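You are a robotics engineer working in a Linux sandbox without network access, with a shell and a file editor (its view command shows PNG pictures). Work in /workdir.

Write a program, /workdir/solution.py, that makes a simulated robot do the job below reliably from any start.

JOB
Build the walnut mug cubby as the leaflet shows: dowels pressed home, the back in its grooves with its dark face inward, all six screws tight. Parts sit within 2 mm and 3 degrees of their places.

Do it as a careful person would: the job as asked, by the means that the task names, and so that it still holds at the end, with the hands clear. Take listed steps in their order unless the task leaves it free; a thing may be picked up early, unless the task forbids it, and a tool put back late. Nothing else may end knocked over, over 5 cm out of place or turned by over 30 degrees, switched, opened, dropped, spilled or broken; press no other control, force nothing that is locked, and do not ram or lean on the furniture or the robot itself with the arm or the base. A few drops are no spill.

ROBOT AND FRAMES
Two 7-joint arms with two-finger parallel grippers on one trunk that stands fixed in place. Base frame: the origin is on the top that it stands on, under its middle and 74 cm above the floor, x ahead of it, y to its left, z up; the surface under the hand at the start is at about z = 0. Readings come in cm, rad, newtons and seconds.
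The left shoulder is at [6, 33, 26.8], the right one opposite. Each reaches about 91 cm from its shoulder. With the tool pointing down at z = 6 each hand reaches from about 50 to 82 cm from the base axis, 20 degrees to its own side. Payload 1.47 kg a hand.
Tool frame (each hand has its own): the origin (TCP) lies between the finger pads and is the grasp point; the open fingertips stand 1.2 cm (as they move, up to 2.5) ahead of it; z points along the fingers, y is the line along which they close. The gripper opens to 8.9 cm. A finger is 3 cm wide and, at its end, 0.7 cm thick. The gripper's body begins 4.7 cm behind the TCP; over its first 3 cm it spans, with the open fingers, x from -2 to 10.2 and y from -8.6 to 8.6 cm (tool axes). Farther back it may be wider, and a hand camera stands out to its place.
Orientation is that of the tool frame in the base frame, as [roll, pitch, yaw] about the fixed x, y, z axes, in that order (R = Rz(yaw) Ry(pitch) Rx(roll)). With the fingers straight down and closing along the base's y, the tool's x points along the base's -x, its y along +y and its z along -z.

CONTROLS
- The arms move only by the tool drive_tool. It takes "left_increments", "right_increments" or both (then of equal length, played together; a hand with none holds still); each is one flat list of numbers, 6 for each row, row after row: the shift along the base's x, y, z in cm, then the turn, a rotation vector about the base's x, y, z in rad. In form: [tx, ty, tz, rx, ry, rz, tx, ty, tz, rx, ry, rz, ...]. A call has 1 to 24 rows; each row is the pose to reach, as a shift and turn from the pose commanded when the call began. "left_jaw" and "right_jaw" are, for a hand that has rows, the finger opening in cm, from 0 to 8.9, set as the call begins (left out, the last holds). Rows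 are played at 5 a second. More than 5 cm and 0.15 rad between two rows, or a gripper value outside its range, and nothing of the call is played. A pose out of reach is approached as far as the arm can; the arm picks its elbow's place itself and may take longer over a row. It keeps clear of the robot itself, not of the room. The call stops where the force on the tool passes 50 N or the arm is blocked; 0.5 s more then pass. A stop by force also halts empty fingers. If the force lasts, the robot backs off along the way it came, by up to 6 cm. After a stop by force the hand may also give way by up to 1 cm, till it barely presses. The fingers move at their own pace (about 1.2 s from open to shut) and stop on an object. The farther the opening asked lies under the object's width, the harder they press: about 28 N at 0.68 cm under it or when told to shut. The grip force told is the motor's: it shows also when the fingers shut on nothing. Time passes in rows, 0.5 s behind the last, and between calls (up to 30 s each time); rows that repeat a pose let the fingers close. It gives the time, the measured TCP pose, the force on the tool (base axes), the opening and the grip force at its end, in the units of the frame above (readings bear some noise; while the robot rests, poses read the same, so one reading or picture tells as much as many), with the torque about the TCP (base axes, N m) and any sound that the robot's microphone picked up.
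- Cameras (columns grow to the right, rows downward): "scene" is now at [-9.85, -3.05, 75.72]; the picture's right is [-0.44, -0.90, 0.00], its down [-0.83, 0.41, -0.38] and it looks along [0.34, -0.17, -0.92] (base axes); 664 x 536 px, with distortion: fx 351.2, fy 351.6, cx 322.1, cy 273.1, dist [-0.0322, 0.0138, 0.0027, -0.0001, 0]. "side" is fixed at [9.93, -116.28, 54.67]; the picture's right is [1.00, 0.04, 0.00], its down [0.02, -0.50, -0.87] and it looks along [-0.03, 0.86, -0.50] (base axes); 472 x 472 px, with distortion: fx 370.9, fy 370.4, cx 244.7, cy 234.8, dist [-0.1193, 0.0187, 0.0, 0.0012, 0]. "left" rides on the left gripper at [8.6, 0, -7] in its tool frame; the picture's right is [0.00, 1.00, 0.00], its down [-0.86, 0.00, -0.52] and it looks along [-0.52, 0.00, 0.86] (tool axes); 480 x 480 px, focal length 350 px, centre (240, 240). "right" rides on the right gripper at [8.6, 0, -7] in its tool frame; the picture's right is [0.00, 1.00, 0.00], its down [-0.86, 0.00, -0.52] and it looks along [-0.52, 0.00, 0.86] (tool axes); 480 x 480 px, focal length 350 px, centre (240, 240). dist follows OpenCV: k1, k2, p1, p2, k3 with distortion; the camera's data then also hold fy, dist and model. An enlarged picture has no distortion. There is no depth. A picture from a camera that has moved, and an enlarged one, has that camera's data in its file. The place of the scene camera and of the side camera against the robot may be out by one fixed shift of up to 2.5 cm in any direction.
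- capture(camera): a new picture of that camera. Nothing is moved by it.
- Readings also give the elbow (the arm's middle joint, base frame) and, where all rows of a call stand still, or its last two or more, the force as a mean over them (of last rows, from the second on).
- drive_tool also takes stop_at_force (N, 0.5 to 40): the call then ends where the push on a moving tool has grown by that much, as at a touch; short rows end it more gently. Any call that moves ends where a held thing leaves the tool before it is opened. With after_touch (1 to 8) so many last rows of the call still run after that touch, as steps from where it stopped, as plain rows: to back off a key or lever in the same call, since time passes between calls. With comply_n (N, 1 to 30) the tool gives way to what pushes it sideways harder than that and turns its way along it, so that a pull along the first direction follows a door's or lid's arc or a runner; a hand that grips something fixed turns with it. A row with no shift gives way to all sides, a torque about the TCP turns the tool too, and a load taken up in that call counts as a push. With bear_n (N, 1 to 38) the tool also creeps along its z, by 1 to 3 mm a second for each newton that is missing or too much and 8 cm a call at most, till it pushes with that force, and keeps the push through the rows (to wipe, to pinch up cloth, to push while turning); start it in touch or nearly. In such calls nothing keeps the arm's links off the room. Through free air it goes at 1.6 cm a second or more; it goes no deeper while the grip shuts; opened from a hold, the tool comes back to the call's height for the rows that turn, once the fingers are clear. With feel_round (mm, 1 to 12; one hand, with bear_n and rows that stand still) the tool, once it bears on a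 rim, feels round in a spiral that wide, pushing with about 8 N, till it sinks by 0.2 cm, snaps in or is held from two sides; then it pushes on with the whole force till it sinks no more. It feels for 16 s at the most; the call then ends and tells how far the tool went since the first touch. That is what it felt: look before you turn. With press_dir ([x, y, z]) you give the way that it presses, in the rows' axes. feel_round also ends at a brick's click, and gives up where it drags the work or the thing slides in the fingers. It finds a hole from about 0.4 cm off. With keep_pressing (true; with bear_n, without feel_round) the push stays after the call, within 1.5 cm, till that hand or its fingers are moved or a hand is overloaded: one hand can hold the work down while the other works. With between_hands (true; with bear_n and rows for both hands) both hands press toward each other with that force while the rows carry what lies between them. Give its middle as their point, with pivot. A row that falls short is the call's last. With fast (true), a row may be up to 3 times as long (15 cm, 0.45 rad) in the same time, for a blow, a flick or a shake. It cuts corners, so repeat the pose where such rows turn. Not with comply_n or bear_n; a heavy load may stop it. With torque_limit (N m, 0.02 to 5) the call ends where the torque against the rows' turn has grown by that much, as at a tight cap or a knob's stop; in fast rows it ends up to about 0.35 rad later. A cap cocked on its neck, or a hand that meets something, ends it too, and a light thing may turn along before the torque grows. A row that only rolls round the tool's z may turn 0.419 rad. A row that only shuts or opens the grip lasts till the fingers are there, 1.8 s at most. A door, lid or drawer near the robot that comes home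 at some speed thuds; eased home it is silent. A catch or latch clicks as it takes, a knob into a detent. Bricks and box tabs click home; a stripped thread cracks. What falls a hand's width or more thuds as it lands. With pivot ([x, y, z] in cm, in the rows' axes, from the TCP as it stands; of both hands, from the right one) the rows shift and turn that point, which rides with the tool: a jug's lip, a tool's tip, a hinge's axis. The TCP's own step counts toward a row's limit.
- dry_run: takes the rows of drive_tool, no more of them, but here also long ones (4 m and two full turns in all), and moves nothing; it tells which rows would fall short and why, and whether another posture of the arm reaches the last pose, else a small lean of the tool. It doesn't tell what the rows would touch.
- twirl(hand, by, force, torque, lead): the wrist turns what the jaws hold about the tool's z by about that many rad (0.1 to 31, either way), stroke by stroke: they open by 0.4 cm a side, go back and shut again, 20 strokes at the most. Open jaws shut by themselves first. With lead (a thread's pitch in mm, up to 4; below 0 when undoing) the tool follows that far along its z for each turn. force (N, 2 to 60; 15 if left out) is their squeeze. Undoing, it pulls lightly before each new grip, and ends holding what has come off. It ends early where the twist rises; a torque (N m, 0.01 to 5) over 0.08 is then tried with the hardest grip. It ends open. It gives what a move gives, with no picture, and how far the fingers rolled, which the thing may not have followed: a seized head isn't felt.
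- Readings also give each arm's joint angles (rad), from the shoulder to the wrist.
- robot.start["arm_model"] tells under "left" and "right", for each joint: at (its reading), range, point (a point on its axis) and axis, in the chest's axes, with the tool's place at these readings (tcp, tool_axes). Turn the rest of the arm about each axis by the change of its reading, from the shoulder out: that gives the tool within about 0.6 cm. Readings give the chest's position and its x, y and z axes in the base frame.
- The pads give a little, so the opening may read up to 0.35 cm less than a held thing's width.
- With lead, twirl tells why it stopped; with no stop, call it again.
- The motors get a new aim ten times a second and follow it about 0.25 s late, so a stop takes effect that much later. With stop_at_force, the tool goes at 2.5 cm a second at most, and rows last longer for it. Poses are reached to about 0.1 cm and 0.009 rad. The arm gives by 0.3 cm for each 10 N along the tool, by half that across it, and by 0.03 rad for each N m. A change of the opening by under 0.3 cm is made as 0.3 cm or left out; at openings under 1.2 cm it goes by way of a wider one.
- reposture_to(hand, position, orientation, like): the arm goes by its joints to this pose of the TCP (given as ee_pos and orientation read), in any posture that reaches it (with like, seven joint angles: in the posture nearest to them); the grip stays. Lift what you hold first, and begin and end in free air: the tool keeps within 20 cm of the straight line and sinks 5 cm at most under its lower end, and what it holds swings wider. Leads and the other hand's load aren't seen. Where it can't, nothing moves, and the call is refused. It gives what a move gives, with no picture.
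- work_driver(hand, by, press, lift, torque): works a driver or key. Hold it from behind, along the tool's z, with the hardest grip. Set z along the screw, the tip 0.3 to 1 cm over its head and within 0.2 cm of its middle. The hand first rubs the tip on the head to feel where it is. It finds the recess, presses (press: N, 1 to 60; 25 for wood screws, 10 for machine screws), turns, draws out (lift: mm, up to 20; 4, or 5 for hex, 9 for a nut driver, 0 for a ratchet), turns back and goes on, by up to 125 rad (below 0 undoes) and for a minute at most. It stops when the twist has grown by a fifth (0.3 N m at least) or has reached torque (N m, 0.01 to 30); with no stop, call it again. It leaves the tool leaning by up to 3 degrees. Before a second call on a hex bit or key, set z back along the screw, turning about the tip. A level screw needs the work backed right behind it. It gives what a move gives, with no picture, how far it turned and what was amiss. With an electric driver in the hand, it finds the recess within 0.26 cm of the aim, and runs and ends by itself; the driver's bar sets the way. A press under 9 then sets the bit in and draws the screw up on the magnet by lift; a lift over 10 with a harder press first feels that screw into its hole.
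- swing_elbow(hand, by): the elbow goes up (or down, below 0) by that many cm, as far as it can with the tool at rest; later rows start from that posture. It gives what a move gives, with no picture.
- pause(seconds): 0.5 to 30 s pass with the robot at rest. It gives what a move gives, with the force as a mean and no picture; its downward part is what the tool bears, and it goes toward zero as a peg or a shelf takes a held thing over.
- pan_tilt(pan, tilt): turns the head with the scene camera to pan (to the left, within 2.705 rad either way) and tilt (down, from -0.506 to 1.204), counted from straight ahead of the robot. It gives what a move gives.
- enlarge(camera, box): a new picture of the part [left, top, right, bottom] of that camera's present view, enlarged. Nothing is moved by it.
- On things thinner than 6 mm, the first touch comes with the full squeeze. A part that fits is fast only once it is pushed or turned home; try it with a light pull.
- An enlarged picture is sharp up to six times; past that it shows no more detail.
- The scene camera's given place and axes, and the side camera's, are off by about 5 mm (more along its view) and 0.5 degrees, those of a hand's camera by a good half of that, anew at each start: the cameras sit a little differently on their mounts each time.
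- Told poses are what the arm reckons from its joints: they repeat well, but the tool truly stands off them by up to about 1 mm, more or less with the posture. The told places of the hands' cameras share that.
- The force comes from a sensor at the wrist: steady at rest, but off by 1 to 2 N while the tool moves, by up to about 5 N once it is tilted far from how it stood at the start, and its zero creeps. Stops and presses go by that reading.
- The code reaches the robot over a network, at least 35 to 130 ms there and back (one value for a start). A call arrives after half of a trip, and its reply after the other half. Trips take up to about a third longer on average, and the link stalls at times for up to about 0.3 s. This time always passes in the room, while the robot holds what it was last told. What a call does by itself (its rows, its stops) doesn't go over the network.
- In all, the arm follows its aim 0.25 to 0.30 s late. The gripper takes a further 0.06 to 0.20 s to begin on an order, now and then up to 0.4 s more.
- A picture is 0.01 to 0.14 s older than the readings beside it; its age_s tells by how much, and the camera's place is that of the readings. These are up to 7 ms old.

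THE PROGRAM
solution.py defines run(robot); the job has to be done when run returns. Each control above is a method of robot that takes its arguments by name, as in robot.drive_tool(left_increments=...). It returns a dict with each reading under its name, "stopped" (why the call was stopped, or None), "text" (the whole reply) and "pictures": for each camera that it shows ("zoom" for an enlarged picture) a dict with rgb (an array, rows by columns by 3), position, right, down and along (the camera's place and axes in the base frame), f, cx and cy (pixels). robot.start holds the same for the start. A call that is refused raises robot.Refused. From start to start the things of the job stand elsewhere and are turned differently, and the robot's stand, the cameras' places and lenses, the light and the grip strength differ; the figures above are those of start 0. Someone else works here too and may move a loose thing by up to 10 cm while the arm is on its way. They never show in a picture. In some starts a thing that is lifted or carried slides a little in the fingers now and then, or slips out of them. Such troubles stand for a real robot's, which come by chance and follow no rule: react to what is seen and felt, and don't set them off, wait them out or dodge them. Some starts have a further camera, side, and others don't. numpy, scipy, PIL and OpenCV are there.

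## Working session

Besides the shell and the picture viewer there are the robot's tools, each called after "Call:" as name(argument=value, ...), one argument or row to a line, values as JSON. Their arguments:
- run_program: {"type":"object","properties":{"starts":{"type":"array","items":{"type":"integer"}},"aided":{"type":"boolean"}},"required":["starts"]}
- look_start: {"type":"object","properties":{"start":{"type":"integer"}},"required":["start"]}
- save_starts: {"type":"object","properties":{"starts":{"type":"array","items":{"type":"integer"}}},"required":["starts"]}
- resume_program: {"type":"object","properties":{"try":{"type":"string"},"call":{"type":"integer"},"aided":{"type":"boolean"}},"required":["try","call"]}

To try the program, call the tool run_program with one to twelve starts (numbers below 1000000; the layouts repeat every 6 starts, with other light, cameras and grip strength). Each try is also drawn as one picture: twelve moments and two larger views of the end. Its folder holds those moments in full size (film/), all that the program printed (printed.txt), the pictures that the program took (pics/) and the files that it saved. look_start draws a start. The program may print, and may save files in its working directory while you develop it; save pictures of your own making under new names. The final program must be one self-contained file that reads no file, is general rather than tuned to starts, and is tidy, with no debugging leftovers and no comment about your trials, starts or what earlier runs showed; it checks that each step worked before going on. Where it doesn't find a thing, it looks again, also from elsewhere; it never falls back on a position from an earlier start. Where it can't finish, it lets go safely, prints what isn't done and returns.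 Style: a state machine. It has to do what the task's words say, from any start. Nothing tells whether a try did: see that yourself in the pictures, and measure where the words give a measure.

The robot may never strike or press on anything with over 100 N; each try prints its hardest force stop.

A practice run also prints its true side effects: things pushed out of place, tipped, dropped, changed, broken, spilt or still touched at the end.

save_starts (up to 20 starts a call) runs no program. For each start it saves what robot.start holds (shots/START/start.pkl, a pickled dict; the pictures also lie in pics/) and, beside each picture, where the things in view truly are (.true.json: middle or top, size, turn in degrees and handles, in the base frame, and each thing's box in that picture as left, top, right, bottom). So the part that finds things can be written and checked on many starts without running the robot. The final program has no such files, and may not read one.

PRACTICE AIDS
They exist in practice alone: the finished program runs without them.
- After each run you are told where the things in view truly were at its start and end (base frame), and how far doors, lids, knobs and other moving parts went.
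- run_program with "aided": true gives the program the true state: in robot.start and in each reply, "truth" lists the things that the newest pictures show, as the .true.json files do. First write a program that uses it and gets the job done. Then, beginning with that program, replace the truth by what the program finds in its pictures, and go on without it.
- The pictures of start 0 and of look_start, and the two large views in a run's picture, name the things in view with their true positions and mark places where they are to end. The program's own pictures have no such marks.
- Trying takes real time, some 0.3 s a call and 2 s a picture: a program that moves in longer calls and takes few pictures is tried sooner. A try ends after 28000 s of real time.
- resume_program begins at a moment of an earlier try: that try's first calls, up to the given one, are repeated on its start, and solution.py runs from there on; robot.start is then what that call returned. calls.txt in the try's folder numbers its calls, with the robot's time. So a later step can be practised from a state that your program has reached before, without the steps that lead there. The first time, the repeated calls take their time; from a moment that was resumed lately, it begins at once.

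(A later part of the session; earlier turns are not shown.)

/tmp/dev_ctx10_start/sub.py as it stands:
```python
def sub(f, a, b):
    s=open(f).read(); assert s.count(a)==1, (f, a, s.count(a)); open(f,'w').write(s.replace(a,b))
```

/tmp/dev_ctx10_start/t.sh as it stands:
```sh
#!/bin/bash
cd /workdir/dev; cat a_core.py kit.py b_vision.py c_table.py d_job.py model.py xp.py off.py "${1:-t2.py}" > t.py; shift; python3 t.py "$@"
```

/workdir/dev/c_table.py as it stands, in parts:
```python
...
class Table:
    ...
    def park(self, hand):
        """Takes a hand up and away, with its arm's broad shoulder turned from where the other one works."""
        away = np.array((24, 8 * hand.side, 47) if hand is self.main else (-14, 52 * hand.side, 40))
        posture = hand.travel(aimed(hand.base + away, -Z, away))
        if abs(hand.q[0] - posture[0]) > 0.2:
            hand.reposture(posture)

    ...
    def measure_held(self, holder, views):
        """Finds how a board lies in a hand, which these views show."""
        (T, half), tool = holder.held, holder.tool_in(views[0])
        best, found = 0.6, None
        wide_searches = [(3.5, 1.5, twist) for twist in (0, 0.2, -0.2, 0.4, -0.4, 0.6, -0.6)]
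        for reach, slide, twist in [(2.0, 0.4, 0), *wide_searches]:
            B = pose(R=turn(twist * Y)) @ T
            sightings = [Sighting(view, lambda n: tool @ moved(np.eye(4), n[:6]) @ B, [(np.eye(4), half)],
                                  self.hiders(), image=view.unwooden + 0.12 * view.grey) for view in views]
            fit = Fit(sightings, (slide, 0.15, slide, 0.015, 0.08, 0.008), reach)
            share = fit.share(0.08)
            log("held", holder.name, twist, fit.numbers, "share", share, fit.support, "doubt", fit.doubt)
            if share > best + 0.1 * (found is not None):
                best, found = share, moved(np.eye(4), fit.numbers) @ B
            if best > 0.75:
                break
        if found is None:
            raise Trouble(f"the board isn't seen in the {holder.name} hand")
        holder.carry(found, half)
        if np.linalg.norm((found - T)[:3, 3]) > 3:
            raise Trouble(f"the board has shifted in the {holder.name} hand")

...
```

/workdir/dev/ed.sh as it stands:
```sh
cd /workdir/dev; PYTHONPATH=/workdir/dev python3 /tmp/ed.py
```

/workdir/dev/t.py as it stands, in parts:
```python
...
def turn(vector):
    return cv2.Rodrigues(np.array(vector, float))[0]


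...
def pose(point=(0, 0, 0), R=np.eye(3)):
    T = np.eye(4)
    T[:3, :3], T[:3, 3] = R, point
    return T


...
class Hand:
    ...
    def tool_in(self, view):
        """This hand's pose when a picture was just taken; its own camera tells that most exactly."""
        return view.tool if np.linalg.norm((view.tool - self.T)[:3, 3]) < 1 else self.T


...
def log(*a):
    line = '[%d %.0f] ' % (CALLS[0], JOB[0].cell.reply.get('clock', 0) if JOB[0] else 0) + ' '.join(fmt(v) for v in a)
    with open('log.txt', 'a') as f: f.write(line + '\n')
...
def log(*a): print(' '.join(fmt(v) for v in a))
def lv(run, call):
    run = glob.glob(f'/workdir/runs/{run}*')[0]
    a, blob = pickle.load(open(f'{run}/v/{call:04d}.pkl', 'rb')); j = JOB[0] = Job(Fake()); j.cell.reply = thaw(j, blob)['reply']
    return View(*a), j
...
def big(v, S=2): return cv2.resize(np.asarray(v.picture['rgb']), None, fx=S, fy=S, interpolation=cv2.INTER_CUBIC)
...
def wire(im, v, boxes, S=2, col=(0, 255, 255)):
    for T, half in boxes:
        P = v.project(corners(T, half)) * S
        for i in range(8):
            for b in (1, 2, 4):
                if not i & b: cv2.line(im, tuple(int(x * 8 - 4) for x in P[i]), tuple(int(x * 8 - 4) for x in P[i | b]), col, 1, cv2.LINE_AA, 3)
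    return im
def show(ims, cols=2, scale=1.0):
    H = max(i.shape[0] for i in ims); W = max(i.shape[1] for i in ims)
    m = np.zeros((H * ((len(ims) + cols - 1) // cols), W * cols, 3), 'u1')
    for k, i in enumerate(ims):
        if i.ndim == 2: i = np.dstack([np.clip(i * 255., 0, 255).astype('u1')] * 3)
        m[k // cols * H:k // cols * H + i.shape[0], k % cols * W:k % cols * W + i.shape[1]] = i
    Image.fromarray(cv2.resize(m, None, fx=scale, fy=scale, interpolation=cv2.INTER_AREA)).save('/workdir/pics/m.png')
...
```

```bash
cd /workdir/dev; cat > /tmp/ed.py <<'EOF'
from sub import sub
sub('c_table.py', '''        wide_searches = [(3.5, 1.5, twist) for twist in (0, 0.2, -0.2, 0.4, -0.4, 0.6, -0.6)]
        for reach, slide, twist in [(2.0, 0.4, 0), *wide_searches]:
            B = pose(R=turn(twist * Y)) @ T
''', '''        wide_searches = [(3.5, 1.5, out, twist) for twist in (0, 0.2, -0.2, 0.4, -0.4, 0.6, -0.6) for out in (0, 3.5)]
        for reach, slide, out, twist in [(2.0, 0.4, 0, 0), *wide_searches]:
            B = pose(out * Z, turn(twist * Y)) @ T
''')
sub('c_table.py', 'log("held", holder.name, twist,', 'log("held", holder.name, out, twist,')
sub('c_table.py', '(24, 8 * hand.side, 47) if hand is self.main', '(25, 0, 47) if hand is self.main')
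EOF
./ed.sh
cat > t2.py <<'EOF'
for c in (255,265):
    v,j=lv('081_start107',c)
    T0=j.main.held[0].copy()
    try: j.measure_held(j.main,[v])
    except Trouble as t: print(t)
    print((j.main.held[0]-T0)[:3,3])
    im=wire(big(v),v,[(j.main.tool_in(v)@j.main.held[0],j.main.held[1])])
show([im],1,.8)
EOF
./t.sh t2.py
```

```text
held left 0 0 [-0.036 -0.113 -0.302  0.012  0.081 -0.009] share 0.377 0.377 doubt [0.232 0.082 0.261 0.006 0.016 0.005]
held left 0 0 [ 0.023 -0.142 -0.756  0.01   0.075 -0.008] share 0.361 0.361 doubt [0.303 0.105 0.356 0.007 0.018 0.006]
held left 3.5 0 [ 0.448 -0.285 -0.158  0.011  0.08  -0.001] share 0.857 0.848 doubt [0.097 0.039 0.028 0.003 0.005 0.002]
the board has shifted in the left hand
[ 1.127 -0.375  3.436]
held left 0 0 [ 0.008 -0.121 -0.157  0.012  0.08  -0.008] share 0.366 0.364 doubt [0.229 0.082 0.255 0.006 0.016 0.005]
held left 0 0 [ 0.16  -0.163  0.905  0.009  0.073 -0.008] share 0.415 0.408 doubt [0.293 0.105 0.286 0.007 0.016 0.006]
held left 3.5 0 [ 0.415 -0.267 -0.138  0.012  0.081 -0.001] share 0.867 0.841 doubt [0.093 0.038 0.027 0.003 0.005 0.002]
the board has shifted in the left hand
[ 1.105 -0.37   3.457]
```

View /workdir/pics/m.png

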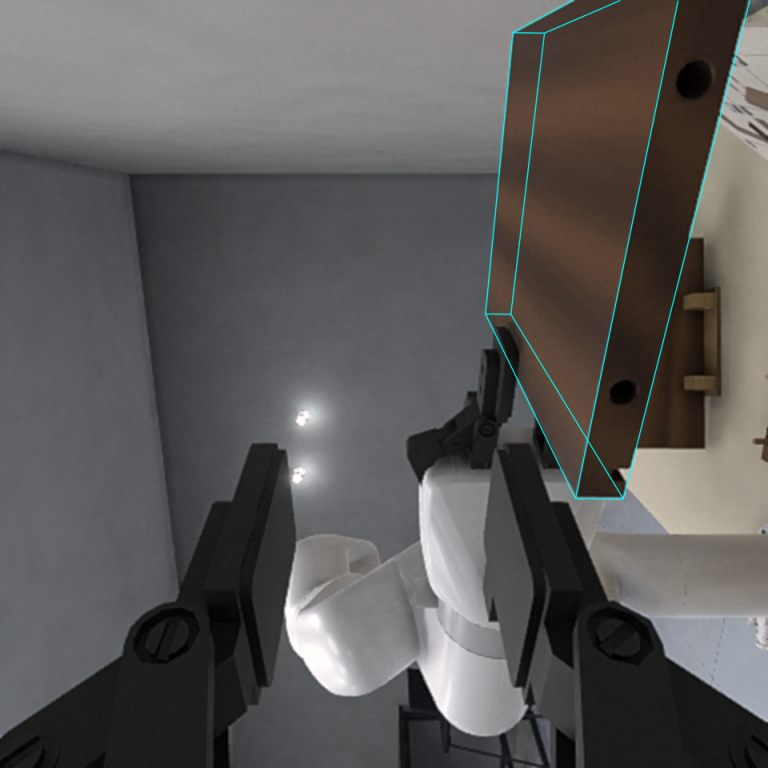

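```bash
cd /workdir/dev; cat dry.sh mc.sh mcs.sh; cat strip.py
```

```text
#!/bin/bash
# dry.sh "3 1 0 0" "0 0 0 0" ... : kinematic dry runs, two at a time
cd /workdir/dev; cat a_core.py kit.py b_vision.py c_table.py d_job.py model.py xp.py off.py dry.py > /tmp/dry_all.py
printf '%s\n' "$@" | OMP_NUM_THREADS=1 OPENBLAS_NUM_THREADS=1 xargs -P 2 -I{} sh -c 'python3 /tmp/dry_all.py {} > "/tmp/dry_{}.txt" 2>&1'
for a in "$@"; do echo "== $a"; cut -c1-260 "/tmp/dry_$a.txt" | tail -${N:-25}; done
#!/bin/bash
# mc.sh FROM TO : dry runs on random layouts (odd seeds: before the right arm)
cd /workdir/dev; cat a_core.py kit.py b_vision.py c_table.py d_job.py model.py xp.py off.py dry.py > /tmp/dry_mc.py; mkdir -p /tmp/mc
for s in "$@"; do echo $s; done | OMP_NUM_THREADS=1 OPENBLAS_NUM_THREADS=1 xargs -P 2 -I{} sh -c 'HOOK=hook_rand.py SEED={} python3 /tmp/dry_mc.py $(( 1 - {} % 2 )) 0 0 0 > /tmp/mc/{}.txt 2>&1'
#!/bin/bash
for s in "$@"; do f=/tmp/mc/$s.txt; [ -f $f ] || continue; echo "$s $(grep -c TROUBLE $f) $(grep -h 'built\|Not done\|Error' $f | cut -c1-60) | $(grep -h '^layout [0-9]' $f | sed 's/.*cpu//; s/np.float64//g' | cut -c1-150) | $(grep -h TROUBLE $f | uniq -c | sed 's/  */ /g' | cut -c1-70 | tr '\n' ';')"; done
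# builds the final program: the sources without their log lines
import ast, sys, re
src = ''.join(open(f'/workdir/dev/{n}.py').read() for n in ('a_core', 'kit', 'b_vision', 'c_table', 'd_job'))
drop = set()
for n in ast.walk(ast.parse(src)):
    if isinstance(n, ast.Expr) and isinstance(n.value, ast.Call) and getattr(n.value.func, 'id', '') == 'log':
        drop |= set(range(n.lineno, n.end_lineno + 1))
out = ''.join(l for k, l in enumerate(src.splitlines(True), 1) if k not in drop)
out = re.sub(r'\n{4,}', '\n\n\n', out)
tree = ast.parse(out)
open(sys.argv[1] if len(sys.argv) > 1 else '/workdir/solution.py', 'w').write(out)
names = [n.id for n in ast.walk(tree) if isinstance(n, ast.Name) and isinstance(n.ctx, ast.Load)]
attrs = [n.attr for n in ast.walk(tree) if isinstance(n, ast.Attribute) and isinstance(n.ctx, ast.Load)]
for n in ast.walk(tree):
    if isinstance(n, (ast.Import, ast.ImportFrom)):
        for a in n.names:
            if (a.asname or a.name) not in names: print('unused import', a.name)
    if isinstance(n, (ast.FunctionDef, ast.ClassDef)) and n.name not in names + attrs + ['run', '__init__']: print('unused def', n.name)
    if isinstance(n, ast.FunctionDef):
        loads = {m.id for m in ast.walk(n) if isinstance(m, ast.Name) and isinstance(m.ctx, ast.Load)}
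        for m in ast.walk(n):
            if isinstance(m, ast.Name) and isinstance(m.ctx, ast.Store) and m.id not in loads and m.id != '_': print('unused local', n.name, m.id)
        for a in n.args.args:
            if a.arg not in loads and a.arg != 'self': print('unused arg', n.name, a.arg)
    if isinstance(n, ast.Attribute) and isinstance(n.ctx, ast.Store) and n.attr not in attrs: print('unused attr', n.attr)
for n in tree.body:
    for m in ast.walk(n) if isinstance(n, ast.Assign) else ():
        if isinstance(m, ast.Name) and isinstance(m.ctx, ast.Store) and m.id not in names: print('unused global', m.id)
lines = out.splitlines()
print(len(lines), 'lines;', sum(len(l) > 120 for l in lines), 'over 120')
for k, l in enumerate(lines, 1):
    if len(l) > 120 and '-v' in sys.argv: print(k, len(l), l)
```

```bash
cd /workdir/dev; N=4 ./dry.sh "0 0 0 0" "1 0 0 0" "2 0 0 0" "3 0 0 0" "4 0 0 0" "5 0 0 0"
```

```text
== 0 0 0 0
   pick (-1.5, -4.5) [-1.53 -0.27 -0.13  2.25 -0.04  1.16 -0.35] [4. 4. 4.]
   pick (-1.5, -7.5) [-1.17 -0.2  -0.49  2.16 -0.1   1.16  0.47] [4.6 4.6 4.6]
The cubby is built.
layout 0 calls 721 rows 4031 repostures 93 cpu 127 {}
== 1 0 0 0
   pick (-1.5, -4.5) [ 1.43 -0.15  0.09  2.13  0.01  1.16 -0.15] [3. 3. 3.]
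   pick (-1.5, -7.5) [ 0.92 -0.06  0.6   2.02  0.04  1.16 -0.15] [3.4 3.4 3.4]
The cubby is built.
layout 1 calls 697 rows 3705 repostures 86 cpu 120 {'fetch_screw': (np.float64(0.7), 'left')}
== 2 0 0 0
   pick (-1.5, -4.5) [ 1.21  0.19  0.27  1.74 -0.06  1.21 -1.  ] [3.  5.1 5.2]
   pick (-1.5, -7.5) [ 0.75  0.38  0.83  1.61 -0.29  1.28  2.27] [4.6 3.6 3.3]
The cubby is built.
layout 2 calls 700 rows 3783 repostures 82 cpu 116 {'fetch_screw': (np.float64(0.4), 'left')}
== 3 0 0 0
   pick (-1.5, -4.5) [ 0.99 -0.34  0.36  2.29  0.13  1.17  0.12] [5.8 5.8 5.8]
   pick (-1.5, -7.5) [ 0.9  -0.24  0.44  2.2   0.11  1.16  0.12] [7. 7. 7.]
The cubby is built.
layout 3 calls 734 rows 3758 repostures 103 cpu 111 {'true_top': (np.float64(0.7), 'left')}
== 4 0 0 0
   pick (-1.5, -4.5) [ 1.34 -0.15  0.16  2.13  0.02  1.16 -0.33] [3.5 3.5 3.5]
   pick (-1.5, -7.5) [ 1.22 -0.05  0.3   2.03  0.02  1.16 -0.3 ] [3.6 3.6 3.6]
The cubby is built.
layout 4 calls 695 rows 3741 repostures 81 cpu 103 {}
== 5 0 0 0
   pick (-1.5, -4.5) [ 1.19  0.03  0.23  1.94 -0.01  1.18 -0.01] [5.2 4.8 7.4]
   pick (-1.5, -7.5) [ 1.07  0.14  0.38  1.81 -0.05  1.2   0.03] [2.3 2.8 4.8]
The cubby is built.
layout 5 calls 703 rows 3731 repostures 86 cpu 113 {}
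```

```bash
cd /workdir/dev; ./mc.sh 25 27 48 2; ./mcs.sh 25 27 48 2; python3 strip.py /tmp/final.py -v
```

```text
25 0 The cubby is built. |  104 {} | 
27 0 The cubby is built. |  113 {} | 
48 0 The cubby is built. |  109 {} | 
2 0 The cubby is built. |  105 {} | 
2076 lines; 0 over 120
```

```bash
cd /workdir/dev; sed -n 1,330p a_core.py
```

```text
"""Builds the walnut mug cubby: dowels, sides, divider, back, top and six screws, in the leaflet's order.

Lengths are in cm, angles in rad, forces in N. A pose is a 4 x 4 matrix in the base frame.
"""
from collections import Counter

import cv2
import numpy as np
from scipy import ndimage

X, Y, Z = np.eye(3)
rad = np.radians


class Trouble(Exception):
    """A step did not work out."""


class Lost(Trouble):
    """A thing has left the fingers."""

    def __init__(self, hand):
        super().__init__(f"what the {hand.name} hand held has slipped out")
        self.hand, self.spot = hand, (hand.T @ hand.held[0])[:3, 3]


class Astray(Trouble):
    """The bottom doesn't lie where it can be worked on."""


# ---------------------------------------------------------------- poses

def unit(v):
    v = np.asarray(v, float)
    return v / np.linalg.norm(v)


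def turn(vector):
    return cv2.Rodrigues(np.array(vector, float))[0]


def turn_vector(R):
    skew = np.array([R[2, 1] - R[1, 2], R[0, 2] - R[2, 0], R[1, 0] - R[0, 1]]) / 2
    sine, cosine = np.linalg.norm(skew), (np.trace(R) - 1) / 2
    if sine < 1e-4:
        return skew if cosine > 0 else cv2.Rodrigues(np.array(R, float))[0].ravel()
    return skew / sine * np.arctan2(sine, cosine)


def nearest_rotation(M):
    U, _, V = np.linalg.svd(M)
    return U @ V


def pose(point=(0, 0, 0), R=np.eye(3)):
    T = np.eye(4)
    T[:3, :3], T[:3, 3] = R, point
    return T


def flat(x, y, yaw, z=0.0):
    return pose((x, y, z), turn(yaw * Z))


def yaw_of(T):
    return np.arctan2(T[1, 0], T[0, 0])


def wrap(angle):
    return (angle + np.pi) % (2 * np.pi) - np.pi


def inverse(T):
    return pose(-T[:3, :3].T @ T[:3, 3], T[:3, :3].T)


def apply(T, points):
    return np.asarray(points, float) @ T[:3, :3].T + T[:3, 3]


def shifted(T, by):
    return pose(T[:3, 3] + by, T[:3, :3])


def drawn_back(T, by):
    """A tool pose moved back along its fingers."""
    return T @ pose((0, 0, -by))


def turned(T, vector, about):
    R = turn(vector)
    return pose(about + R @ (T[:3, 3] - about), R @ T[:3, :3])


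def aimed(point, along, camera_side):
    """The tool pose at a point, with the fingers along one direction and the camera toward another."""
    z = unit(along)
    x = unit(np.asarray(camera_side, float) - z * (z @ camera_side))
    return pose(point, np.c_[x, np.cross(z, x), z])


def viewpoint(eye, target, up):
    """The tool pose that has its camera at the eye, looking at the target, with `up` at the top of the picture."""
    along = unit(np.asarray(target, float) - eye)
    down = -unit(np.asarray(up, float) - along * (along @ up))
    return pose(eye, np.c_[np.cross(down, along), down, along]) @ inverse(MOUNT)


def difference(A, B):
    """The shift and the turn, in base axes, that take pose A to pose B."""
    return np.r_[B[:3, 3] - A[:3, 3], turn_vector(B[:3, :3] @ A[:3, :3].T)]


def moved(T, step):
    return pose(T[:3, 3] + step[:3], turn(step[3:]) @ T[:3, :3])


def between(A, B, shift, angle):
    """Evenly spaced poses after A up to B, at most this far apart."""
    step = difference(A, B)
    count = int(max(1, np.ceil(np.linalg.norm(step[:3]) / shift), np.ceil(np.linalg.norm(step[3:]) / angle)))
    return [moved(A, step * (i + 1) / count) for i in range(count)]


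def from_angles(point, angles):
    return pose(point, turn(angles[2] * Z) @ turn(angles[1] * Y) @ turn(angles[0] * X))


def to_angles(T):
    yaw = yaw_of(T)
    R = turn(-yaw * Z) @ T[:3, :3]
    return [float(np.arctan2(-R[1, 2], R[1, 1])), float(np.arctan2(-R[2, 0], R[0, 0])), float(yaw)]


def floats(values):
    return [float(v) for v in np.ravel(values)]


# ---------------------------------------------------------------- the robot's shape

MOUNT = pose((8.6, 0.0, -6.95), nearest_rotation(np.array([[0, 1, 0], [-.856, 0, -.517], [-.517, 0, .856]]).T))
FRAME, FOCAL = 480, 350
TIP = 2.55
WIDE_OPEN = 8.9
MAST = [(pose((0, 0, 3.5)), (5, 5, 3.5)), (pose((0, 0, 8.5)), (4, 2.8, 1.5)), (pose((-1, 0, 10.4)), (8.4, 2.7, 0.8)),
        (pose((-4.5, 0, 43), turn(-0.185 * Y)), (2.2, 2.2, 34))]
WALL = [(pose((79, 0, 50)), (10, 200, 100))]


def hand_balls(opening):
    """Balls (x, y, z, radius in the tool frame) that cover the gripper and its camera."""
    balls = [(0, 0, -15, 4.2), (-4, 0, -10.3, 2.6), (9.6, 0, -8.5, 2.1), (6.3, 0, -11, 1.5)]
    for s in (-1, 1):
        finger = s * (opening / 2 + 0.6)
        balls += [(0.4, 2.2 * s, -7.6, 3.3), (0.2, 1.2 * s, -11.5, 3.9), (0, s * (4.2 + 0.4 * opening), -5.3, 1.5),
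                  (0, finger, -1.8, 1.6), (0, finger, 1.0, 1.6)]
    return np.array(balls, float)


def box_balls(T, half, spacing=2.5):
    """Balls that fill a board or a bar."""
    radius = min(half)
    axes = [np.linspace(radius - h, h - radius, int(np.ceil(2 * (h - radius) / spacing)) + 1) for h in half]
    points = np.stack(np.meshgrid(*axes), -1).reshape(-1, 3)
    return np.c_[apply(T, points), np.full(len(points), radius + 0.2)]


def box_distance(points, T, half):
    outside = np.abs((points - T[:3, 3]) @ T[:3, :3]) - half
    return np.linalg.norm(np.maximum(outside, 0), axis=-1) + np.minimum(outside.max(-1), 0)


def ball_gap(points, radii, other_points, other_radii):
    apart = np.linalg.norm(points[..., :, None, :] - other_points[..., None, :, :], axis=-1)
    return (apart - radii[:, None] - other_radii).min((-1, -2))


class Arm:
    """Kinematics of one arm, for many postures at once."""

    def __init__(self, model, chest):
        self.zero = np.array(model["at"])
        self.low, self.high = np.array(model["range"]).T
        self.points = apply(chest, model["point"])
        self.axes = np.array([unit(a) for a in model["axis"]]) @ chest[:3, :3].T
        self.tool = chest @ pose(model["tcp"], nearest_rotation(np.array(model["tool_axes"]).T))
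        self.skew = np.array([np.cross(np.eye(3), a) for a in self.axes])
        self.shoulder = self.points[0]
        shoulder, _, upper, elbow, wrist, _, flange = self.points
        fore = wrist + self.axes[4] * ((elbow - wrist) @ self.axes[4])
        along, up = self.tool[:3, 2], unit(upper - shoulder)
        inward, outward = np.sign(shoulder[1]) * self.axes[[1, 3]] * [[-1], [1]]
        balls = [(0, shoulder * (1, 1, f), 5.3) for f in (0.1, 0.35, 0.6, 0.8, 1.0)]
        balls += [(0, shoulder + 4.5 * inward, 5.3)]
        self.column = len(balls)
        balls += [(1, shoulder + a * inward + b * up, 5.3)
                  for a, b in ((8.8, 0), (8.8, 6), (7.5, 11), (0, 12), (0, 18), (0, 24))]
        self.root = len(balls)
        balls += [(2, elbow + a * outward, 5.5) for a in (-1.5, 3.5, 8.5)]
        balls += [(3, fore + 8 * outward + f * (wrist - fore), 4.8) for f in (0.05, 0.25)]
        balls += [(4, fore + f * (wrist - fore), 5.3) for f in (0.25, 0.43, 0.62, 0.8)]
        self.outer = len(balls)
        balls += [(4, wrist + s * self.axes[5], 5.0) for s in (-3, 3)]
        balls += [(5, flange - d * along, 4.3) for d in (12, 8, 4)]
        self.ball_links, self.ball_points, self.ball_radii = (np.array(v) for v in zip(*balls))

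    def links(self, Q):
        R, t = np.tile(np.eye(3), (len(Q), 1, 1)), np.zeros((len(Q), 3))
        turns, shifts = [], []
        for point, K, change in zip(self.points, self.skew, (Q - self.zero).T):
            pivot = R @ point + t
            R = R @ (np.eye(3) + np.sin(change)[:, None, None] * K + (1 - np.cos(change))[:, None, None] * (K @ K))
            t = pivot - R @ point
            turns.append(R)
            shifts.append(t)
        return np.stack(turns, 1), np.stack(shifts, 1)

    def forward(self, q):
        R, t = self.links(np.array([q]))
        return pose(t[0, -1], R[0, -1]) @ self.tool

    def balls(self, Q, on_tool):
        R, t = self.links(np.atleast_2d(Q))
        arm = np.einsum("nbij,bj->nbi", R[:, self.ball_links], self.ball_points) + t[:, self.ball_links]
        hand = np.einsum("nij,bj->nbi", R[:, -1], apply(self.tool, on_tool[:, :3])) + t[:, -1, None]
        return np.concatenate([arm, hand], 1), np.r_[self.ball_radii, on_tool[:, 3]]

    def room(self, Q):
        """How far each posture stays from the joints' limits; the elbow may come closer to its own."""
        return (np.minimum(Q - self.low, self.high - Q) + (0, 0, 0, 0.17, 0, 0, 0)).min(1)

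    def solve(self, T, Q, steps, free=np.ones(7)):
        """Moves the postures Q toward the pose T; also tells which of them get there."""
        Q = np.array(Q, float)
        for _ in range(steps):
            R, t = self.links(Q)
            tcp, axes = R[:, -1] @ self.tool[:3, 3] + t[:, -1], R[:, -1] @ self.tool[:3, :3]
            twist = np.cross(axes.transpose(0, 2, 1), T[:3, :3].T).sum(1) / 2
            error = np.c_[(T[:3, 3] - tcp) / 30, twist]
            A = np.einsum("nkij,kj->nki", R, self.axes)
            P = np.einsum("nkij,kj->nki", R, self.points) + t
            J = np.concatenate([np.cross(A, tcp[:, None] - P) / 30, A], 2) * free[:, None]
            move = (J @ np.linalg.solve(J.transpose(0, 2, 1) @ J + 1e-3 * np.eye(6), error[..., None]))[..., 0]
            move *= np.minimum(1, 0.5 / (np.abs(move).max(1) + 1e-9))[:, None]
            Q = np.clip(Q + move, self.low + 0.03, self.high - 0.03)
        upright = np.einsum("nij,ij->n", axes, T[:3, :3]) > 2
        return Q, upright & (np.linalg.norm(error, axis=1) < 2e-3)

    def postures(self, T):
        """Distinct postures that reach the pose T with the elbow up and the wrist bent the usual way."""
        rng = np.random.default_rng(0)
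        seeds = rng.uniform([-1.8, -0.9, 0, 1.2, -2.6, 0.5, -2.8], [1.8, 0.8, 0, 2.8, 2.6, 2.4, 2.8], (70, 7))
        seeds[:, 2] = np.resize([0, 0, 0, 0.4, -0.4], len(seeds))
        Q, good = self.solve(T, seeds, 30, np.array([1, 1, 0, 1, 1, 1, 1.0]))
        found = []
        for q in Q[good & (Q[:, 5] > 0.2) & (Q[:, 3] > 0.6) & (np.abs(Q[:, 0]) < 2.3)]:
            if all(np.abs(q - other).max() > 0.1 for other in found):
                found.append(q)
        return np.array(found).reshape(-1, 7)


class Hand:
    """One arm with its gripper and camera: it plans its ways and makes the robot's calls."""

    def __init__(self, cell, name):
        start = cell.robot.start
        chest = pose(start["chest position"], nearest_rotation(np.array(start["chest axes"]).T))
        self.cell, self.name = cell, name
        self.arm = Arm(cell.arm_model[name], chest)
        self.base = self.arm.shoulder * (1, 1, 0)
        self.side = np.sign(self.base[1])
        self.held, self.load = None, np.zeros((0, 4))
        self.camera_error, self.table_colour = np.eye(4), np.ones(3)
        self.rng = np.random.default_rng(1)
        self.aim = self.T

    def reading(self, key):
        return np.array(self.cell.reply[f"{self.name}_{key}"], float)

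    @property
    def T(self):
        return from_angles(self.reading("ee_pos"), self.reading("orientation"))

    @property
    def q(self):
        return self.reading("joint angles")

    @property
    def opening(self):
        return float(self.reading("opening"))

    @property
    def force(self):
        return self.reading("wrist_force")

    @property
    def other(self):
        return next(hand for hand in self.cell.hands if hand is not self)

    def carry(self, T=None, half=None):
        """Notes the box, in the tool frame, that the hand holds; without one, that it holds nothing."""
        self.held, self.load = (None, np.zeros((0, 4))) if T is None else ((T, half), box_balls(T, half))

    def outline(self, Q):
        return self.arm.balls(Q, np.r_[hand_balls(self.opening), self.load])

    # planning

    def clearance(self, Q, touching=False, alone=False):
        """The least gap to anything for each posture.

        With touching, the fingers and the load don't count; with alone, the other arm doesn't."""
        arm = self.arm
        points, radii = self.outline(Q)
        body = len(arm.ball_radii) + len(hand_balls(0))
        if touching:
            keep = np.r_[np.ones(len(arm.ball_radii), bool), hand_balls(0)[:, 2] < -7]
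            points, radii = points[:, :body][:, keep], radii[:body][keep]
        moving, moving_radii = points[:, arm.column:], radii[arm.column:]
        slack = 2.7 * (np.arange(arm.column, len(radii)) < arm.root)  # the shoulder keeps to its way exactly
        gap = (moving[..., 2] - moving_radii).min(1)
        for T, half in self.cell.obstacles():
            gap = np.minimum(gap, (box_distance(moving, T, half) - moving_radii + slack).min(1))
        other, other_radii = self.other.outline(self.other.q)
        count = arm.column if alone else body if touching else len(other_radii)
        gap = np.minimum(gap, ball_gap(moving, moving_radii, other[:, :count], other_radii[:count]))
        root = slice(0, arm.root)
        gap = np.minimum(gap, ball_gap(points[:, arm.outer:], radii[arm.outer:], points[:, root], radii[root]) + 1)
        if len(radii) > body:
            fore = slice(arm.root, arm.outer + 2)
```

```bash
cd /workdir/dev; sed -n 330,610p a_core.py; cat kit.py
```

```text
            fore = slice(arm.root, arm.outer + 2)
            gap = np.minimum(gap, ball_gap(points[:, body:], radii[body:], points[:, fore], radii[fore]))
        return gap

    def strain(self, Q):
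        """For each posture, how hard the load's weight turns it between the pads, against what they hold safely."""
        if not self.held:
            return np.zeros(len(Q))
        (T, half), down = self.held, -(self.arm.links(Q)[0][:, -1] @ self.arm.tool[:3, :3])[:, 2]
        return np.abs(np.cross(T[:3, 3], down)[:, 1]) * np.prod(half) / min(half) / 400

    def rate(self, poses, alone=False):
        """The best posture for the first pose from which straight moves reach the others, and its cost."""
        arm = self.arm
        Q = arm.postures(poses[0])
        if not len(Q):
            return None, np.inf
        cost = 2.5 * np.abs(Q[:, 2]) + 0.1 * np.abs(Q - self.q).sum(1) + 2 * np.maximum(np.abs(Q[:, 1]) - 1.2, 0)
        gap, room, now = self.clearance(Q, alone=alone), arm.room(Q), Q
        cost[gap < 0.2] = np.inf
        for A, B in zip(poses, poses[1:]):
            for T in between(A, B, 4.0, 0.2):
                now, good = arm.solve(T, now, 6)
                near = self.clearance(now, True, alone)
                cost[~good | (near < -0.3)] = np.inf
                gap, room = np.minimum(gap, near + 1), np.minimum(room, arm.room(now))
        cost += 0.5 * np.maximum(2.5 - gap, 0) + 8 * np.maximum(0.25 - room, 0)
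        best = int(np.argmin(cost))
        return Q[best], cost[best]

    def choose(self, options, good_enough=0.9, alone=False):
        """The index of the best of some pose sequences; earlier ones are preferred."""
        costs = []
        for poses in options:
            costs.append(self.rate(poses, alone)[1] + 0.1 * len(costs))
            if costs[-1] < good_enough:
                break
        if not np.isfinite(min(costs)):
            raise Trouble(f"the {self.name} hand can't reach its place")
        return int(np.argmin(costs))

    def path(self, goal, margins):
        """Postures from the present one to the goal with free straight ways between them, by wide margins if it can."""
        start, arm = self.q, self.arm
        ends = np.array([start, goal])
        end_gaps, most_strain = self.clearance(ends), max(1, *self.strain(ends) + 0.15)

        def free(a, b, margin):
            Q = np.linspace(a, b, int(np.abs(b - a).max() / 0.04) + 2)
            if self.strain(Q).max() > most_strain:
                return False
            from_ends = np.abs(Q[:, None] - ends).max(2)
            need = np.minimum(margin, (end_gaps - 0.15 + 6 * np.maximum(from_ends - 0.05, 0)).min(1))
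            return all((self.clearance(Q[k::3]) >= need[k::3]).all() for k in range(min(3, len(Q))))

        def raised(q, height):
            T = arm.forward(q)
            if T[2, 3] > height - 2:
                return []
            Q, good = arm.solve(shifted(T, (height - T[2, 3]) * Z), [q], 25)
            return [Q[0]] if good[0] and Q[0, 5] > 0.2 else []

        for margin in (*margins, 2.5, 1.5):
            for height in (0, 16, 28, 38, 50):
                way = [start, *raised(start, height), *raised(goal, height), goal]
                if all(free(a, b, margin) for a, b in zip(way, way[1:])):
                    if len(way) > 2 and free(way[0], way[2], margin):
                        del way[1]
                    return way
            if margin < 3 and (way := self.wander(start, goal, lambda a, b: free(a, b, margin))):
                return way
        raise Trouble(f"the {self.name} hand finds no free way")

    def wander(self, start, goal, free):
        """Grows a tree of postures from either end until they meet; gives a short way through them, or None."""
        trees = [[(start, None)], [(goal, None)]]
        for k in range(700):
            spread = (0.3 + k / 400) * np.array([1, .7, .1, 1, .6, .6, .8])
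            sample = start + self.rng.random() * (goal - start) + self.rng.normal(size=7) * spread
            sample, tips = np.clip(sample, self.arm.low + 0.1, self.arm.high - 0.1), []
            sample[5] = max(sample[5], 0.4)
            for tree in trees:
                node = min(tree, key=lambda n: np.linalg.norm(n[0] - sample))
                reach = np.linalg.norm(sample - node[0])
                if free(node[0], sample):
                    tree.append((sample, node))
                    tips.append(tree[-1])
                elif reach > 0.35 and free(node[0], part := node[0] + (sample - node[0]) * 0.35 / reach):
                    tree.append((part, node))
            if len(tips) == 2:
                break
        else:
            return None
        halves = [[], []]
        for half, node in zip(halves, tips):
            while node is not None:
                half.append(node[0])
                node = node[1]
        way = halves[0][::-1] + halves[1][1:]
        for _ in range(40):
            i = self.rng.integers(1, len(way) - 1)
            middle = way[i] + self.rng.uniform(0.2, 0.6) * ((way[i - 1] + way[i + 1]) / 2 - way[i])
            if len(way) > 3 and free(way[i - 1], way[i + 1]):
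                del way[i]
            elif free(way[i - 1], middle) and free(middle, way[i + 1]):
                way[i] = middle
        return way

    # moving

    def travel(self, T, *then):
        """Goes through free air to T, in a posture from which straight moves reach the further poses."""
        goal, cost = self.rate([T, *then])
        if not np.isfinite(cost):
            raise Trouble(f"the {self.name} hand can't reach its place")
        self.take_posture(goal)
        return goal

    def take_posture(self, goal):
        for margins in ((4.0,), (4.0,), (7.0, 5.0), (9.0, 6.0)):
            way = self.path(np.array(goal), margins)
            if all(self.sweep(q) for q in way[1:]):
                return
        raise Trouble(f"the {self.name} hand doesn't get to its place")

    def sweep(self, goal):
        """Leads the tool along the way on which all joints turn evenly to this posture.

        The arm lets its elbow drift as it goes, so the elbow is set right wherever that comes to much."""
        pace, swing = (3.0, 0.11) if len(self.load) else (4.5, 0.14)
        poses = [self.arm.forward(q) for q in np.linspace(self.q, goal, 31)]
        steps = np.array([difference(A, B) for A, B in zip(poses, poses[1:])])
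        effort = np.maximum(np.linalg.norm(steps[:, :3], axis=1) / pace, np.linalg.norm(steps[:, 3:], axis=1) / swing)
        effort = np.r_[0, np.cumsum(effort + 1e-6)]
        marks = np.interp(np.linspace(0, effort[-1], int(1.05 * effort[-1]) + 2)[1:], effort, np.linspace(0, 1, 31))
        rows, drifted = [], self.q
        for k, q in enumerate(self.q + np.outer(marks, goal - self.q), 1):
            rows.append(self.arm.forward(q))
            drifted = self.arm.solve(rows[-1], [drifted], 3)[0][0]
            if k == len(marks) or self.stray(drifted, q) > 1:
                stopped = self.follow(rows, 4.9, 0.149)
                if stopped and "force" in stopped:
                    raise Trouble(f"the {self.name} hand met something on its way")
                if not stopped and self.stray(self.q, q) > (1 if k == len(marks) else 0.7):
                    self.reposture(q)
                if stopped or self.stray(self.q, q) > 1.3:
                    return False
                rows, drifted = [], self.q
        return True

    def stray(self, q, planned):
        """How far a posture is from the planned one with the same pose of the tool, against what does no harm."""
        (here, there), (gap, planned_gap) = self.outline([q, planned])[0], self.clearance([q, planned])
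        return max(np.linalg.norm(here - there, axis=1).max() / 8, np.abs(q - planned)[3:].max() / 0.6,
                   (planned_gap - gap) / max(planned_gap - 1.5, 1.5))

    def reposture(self, q):
        T = self.arm.forward(q)
        try:
            self.cell.call("reposture_to", hand=self.name, position=floats(T[:3, 3]), orientation=to_angles(T),
                           like=floats(q))
            self.aim = self.T
        except self.cell.robot.Refused:
            pass

    def drive(self, poses, **options):
        """One call of drive_tool through these poses; gives the reason why it fell short, or None."""
        options[f"{self.name}_increments"] = floats([difference(self.aim, T) for T in poses])
        stopped = self.cell.call("drive_tool", **options)["stopped"]
        off, free = difference(self.T, poses[-1]), "bear_n" not in options and np.linalg.norm(self.force) < 15
        if not stopped and free and (np.linalg.norm(off[:3]) > 1.5 or np.linalg.norm(off[3:]) > 0.1):
            stopped = "out of reach"
        self.aim = self.T if stopped or "bear_n" in options else poses[-1]
        return stopped

    def follow(self, poses, pace=3.0, swing=0.1, **options):
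        """Goes straight from pose to pose, at most `pace` cm and `swing` rad a row."""
        rows = [T for A, B in zip([self.aim, *poses], poses) for T in between(A, B, pace, swing)]
        for batch in np.array_split(rows, (len(rows) + 23) // 24):
            stopped = self.drive(batch, **options)
            if stopped:
                return stopped
        return None

    def line(self, T, pace=3.0, swing=0.1):
        """Goes straight to T through free air and makes up for what it falls short."""
        stopped = self.follow([T], pace, swing)
        for _ in range(2):
            off = difference(self.T, T)
            if stopped or (np.linalg.norm(off[:3]) < 0.13 and np.linalg.norm(off[3:]) < 0.012):
                break
            self.aim = self.T
            stopped = self.follow([T], pace, swing)
        if stopped:
            raise Trouble(f"the {self.name} hand was stopped: {stopped}")

    def poise(self, T, tip):
        """Goes straight to T, and makes up for what a point that rides with the tool misses its place by sideways."""
        self.line(T)
        for _ in range(2):
            miss = (apply(T, tip) - apply(self.look().tool, tip)) * (1, 1, 0)
            log("   miss", miss)
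            if np.linalg.norm(miss) < 0.07:
                break
            self.drive([shifted(self.aim, miss)])

    def touch(self, T, force, pace=0.5):
        """Goes straight toward T; tells whether something stopped it before."""
        return bool(self.follow([T], pace, 0.03, stop_at_force=force))

    def wiggle(self, T, sway):
        """Goes slowly to T while swaying to and fro."""
        step = difference(self.aim, T)
        self.drive([shifted(moved(self.aim, step * k / 24), np.sin(k * np.pi / 3) * sway) for k in range(1, 25)])

    def weigh(self):
        """The upward force on the tool at rest."""
        self.cell.call("pause", seconds=1.0)
        return self.force[2]

    def jaw(self, opening):
        self.drive([self.aim], **{f"{self.name}_jaw": float(opening)})

    def grasp(self, width):
        """Shuts the fingers; tells whether they hold something of this width."""
        self.jaw(0)
        return max(width - 0.36, 0.4 * width) < self.opening < width + 0.2

    def release(self, opening):
        self.carry()
        self.jaw(opening)

    def rise(self, by, pace=3.0):
        self.line(shifted(self.aim, by * Z), pace)

    def look(self, points=None, border=1.5):
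        """A picture of this hand's camera; with points, of the part that holds them, enlarged."""
        self.cell.call("pause", seconds=0.5)
        if points is not None:
            in_camera = apply(inverse(self.T @ MOUNT), np.reshape(points, (-1, 3)))
            depth = np.maximum(in_camera[:, 2:], 1)
            pixels, reach = FRAME / 2 + FOCAL * in_camera[:, :2] / depth, FOCAL * border / depth
            low, high = np.clip([(pixels - reach).min(0), (pixels + reach).max(0)], 0, FRAME)
            size = max((high - low).max(), FRAME / 6)
            if size < 0.8 * FRAME:
                corner = np.clip((low + high - size) / 2, 0, FRAME - size)
                box = [int(v) for v in (*corner, *(corner + size))]
                return self.view(self.cell.call("enlarge", camera=self.name, box=box)["pictures"]["zoom"])
        return self.view(self.cell.call("capture", camera=self.name)["pictures"][self.name])

    def view(self, picture):
        return View(picture, self.camera_error, self.table_colour, self.opening)

    def tool_in(self, view):
        """This hand's pose when a picture was just taken; its own camera tells that most exactly."""
        return view.tool if np.linalg.norm((view.tool - self.T)[:3, 3]) < 1 else self.T


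class Cell:
    """The robot with both hands, and the boxes that they must keep clear of."""

    def __init__(self, robot):
        self.robot, self.reply = robot, robot.start
        self.arm_model = robot.start["arm_model"]
        self.boxes = {"mast": MAST, "wall": WALL}
        self.hands = [Hand(self, "left"), Hand(self, "right")]

    def call(self, name, **arguments):
        reply = getattr(self.robot, name)(**arguments)
        if "left_ee_pos" in reply:
            self.reply = reply
        for hand in self.hands:
            if hand.held and hand.opening < 0.8 * min(hand.held[1]):
                lost, hand.aim = Lost(hand), hand.T
                hand.carry()
                raise lost
        return reply

    def obstacles(self):
        return [(T, np.array(half)) for boxes in self.boxes.values() for T, half in boxes]


# ---------------------------------------------------------------- the kit
# The cubby's frame lies under the middle of its bottom: x toward its back, y to the left, z up.
# A part's frame lies in its middle, with the axes that it has in the finished cubby.

THICK, HEIGHT = 1.6, 18.3
UPPER = THICK + HEIGHT
BOARD_ROUNDING, DRIVER_ROUNDING = 0.12, 0.7
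HALF = {"bottom": (7.5, 17, 0.8), "left side": (7.5, 0.8, 9.15), "right side": (7.5, 0.8, 9.15),
        "divider": (6.85, 0.8, 9.15), "back": (0.15, 15.9, 9.65), "top": (7.5, 17, 0.8)}
PLACE = {"bottom": (0, 0, 0.8), "left side": (0, 16.2, 10.75), "right side": (0, -16.2, 10.75),
         "divider": (-0.65, 0, 10.75), "back": (6.57, 0, 10.75), "top": (0, 0, 20.7)}
HOLES = {part: [(x, PLACE[part][1], THICK) for x in (-4.8, 3.5)] for part in ("left side", "right side", "divider")}

# The rack's frame: x along its boards, y across them, z up from the table.
SLOT = {"back": -11.15, "right side": -6.0, "divider": -0.5, "left side": 5.0, "top": 11.0}
RACK_FLOOR = 0.8


def in_rack(part, slot=None):
    """The pose of a part in the rack's frame."""
    axes = {"back": np.c_[Y, -X, Z], "top": np.c_[Z, -X, -Y]}.get(part, np.c_[Z, -Y, X])
    return pose((0, SLOT[slot or part], RACK_FLOOR + (np.abs(axes) @ HALF[part])[2]), axes)


RACK_BASE = [(pose((0, 0, 0.4)), (7, 14.5, 0.4))] + [(pose((x, 0, 2)), (1.5, 14.5, 2)) for x in (-5.5, 5.5)]
STAND = (pose((0, 0, 1.55)), (3, 9, 1.55))
BLOCK = (pose((0, 0, 3.5)), (3.5, 9.5, 3.5))
DRIVER = (pose((0, 0, 15.9)), (2.1, 2.1, 6.7))
LEAFLET = [(x, y, z) for x, z in ((-9.65, 0), (9.65, 0), (6.5, 26.5)) for y in (-21, 21)]
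LEAFLET_STEPS = [(pose((0.3 * z, 0, z + 2.2)), (9.65 - 0.3 * z, 21, 2.2)) for z in np.arange(6) * 4.4]
STAND_PINS = (pose((0, 0, 3.8)), (1.9, 7.9, 0.7))
BLOCK_TOOLS = (pose((0, 0, 13.3)), (2, 6.5, 6.5))
HOLE_RADIUS = 0.39
PINS = [(x, y) for x in (-1.5, 1.5) for y in (-7.5, -4.5, -1.5, 1.5, 4.5, 7.5)]
SCREW_HEAD, DOWEL_TOP = 3.95, 4.5
DOWEL, DOWEL_HOME, DOWEL_HALF = 3.0, 3.5, (0.4, 0.4, 1.5)

# The places round a hole's middle at which a dowel feels for it.
SPIRAL = [(0.08 * k ** 0.5 * np.cos(2.4 * k), 0.08 * k ** 0.5 * np.sin(2.4 * k)) for k in range(25)]

# The tool's pose from a dowel's middle: it leans, so that the arm also reaches the holes near its own base.
DOWEL_GRIP = aimed((0, 0, 0.5), turn(rad(15) * Y) @ -Z, X) @ pose((-0.6, 0, -TIP))

# The tool's poses from a board's frame: in the rack, at the dowel end, and at the upper end.
# The grips are deep, but for that of the right side, where the taller back next to it is in the gripper's way.
RACK_GRIP = {"left side": aimed((5.0, 0, 1.5), -X, Z), "right side": aimed((8.1, 0, 1.5), -X, Z),
             "divider": aimed((4.4, 0, 1.5), -X, Z), "back": aimed((0, 0, 6.5), -Z, -Y),
             "top": aimed((5.0, 0, 0), -X, -Y)}
FOOT_GRIP = aimed((-1, 0, -7.65), Z, -X)
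HEAD_GRIP = aimed((0.3, 0, 6.7), -Z, X)
TOP_SPREAD = (0.5, 0.1, 0.5, 0.03, 0.05, 0.02)

# Postures, high over the table, by which the wrist that holds the top turns round without its weight twisting it.
WRIST_TURN = [(0.9, -0.5, 0, 1.3, 0.2, 2.2, 2.4), (1.5, -0.4, 0, 1.5, -0.5, 1.8, -0.4),
              (1.4, -0.3, 0, 1.6, -1.8, 1.0, -0.1), (0.9, -0.4, 0, 1.9, -2.5, 1.1, 0.4)]

DRIVER_LENGTH, DRIVER_TIP, DRIVER_HOLD = 22.0, 0.6, 2.5
DRIVER_TOP = DRIVER_TIP + DRIVER_LENGTH
SCREW, RECESS, HEAD_RADIUS, SHANK_RADIUS, TOP = 3.5, 0.25, 0.4, 0.2, UPPER + THICK
SCREW_HOLES = [(x, y, TOP) for y in (16.2, -16.2, 0) for x in (-4.8, 3.5)]

BLOCK_TOP, BLOCK_HOLE = 7.0, 0.55

# The driver's yellow body in its bit's frame, and the point of the tool about which it tilts in the fingers.
DRIVER_BODY, TILT_POINT = (pose((0, 0, -16.585)), (2.1, 2.1, 5.415)), np.array((0, 0, 1.2))

# How far the wrist turns by itself when the bit seeks a screw's recess.
SEEKING_TURN = 1.3
```

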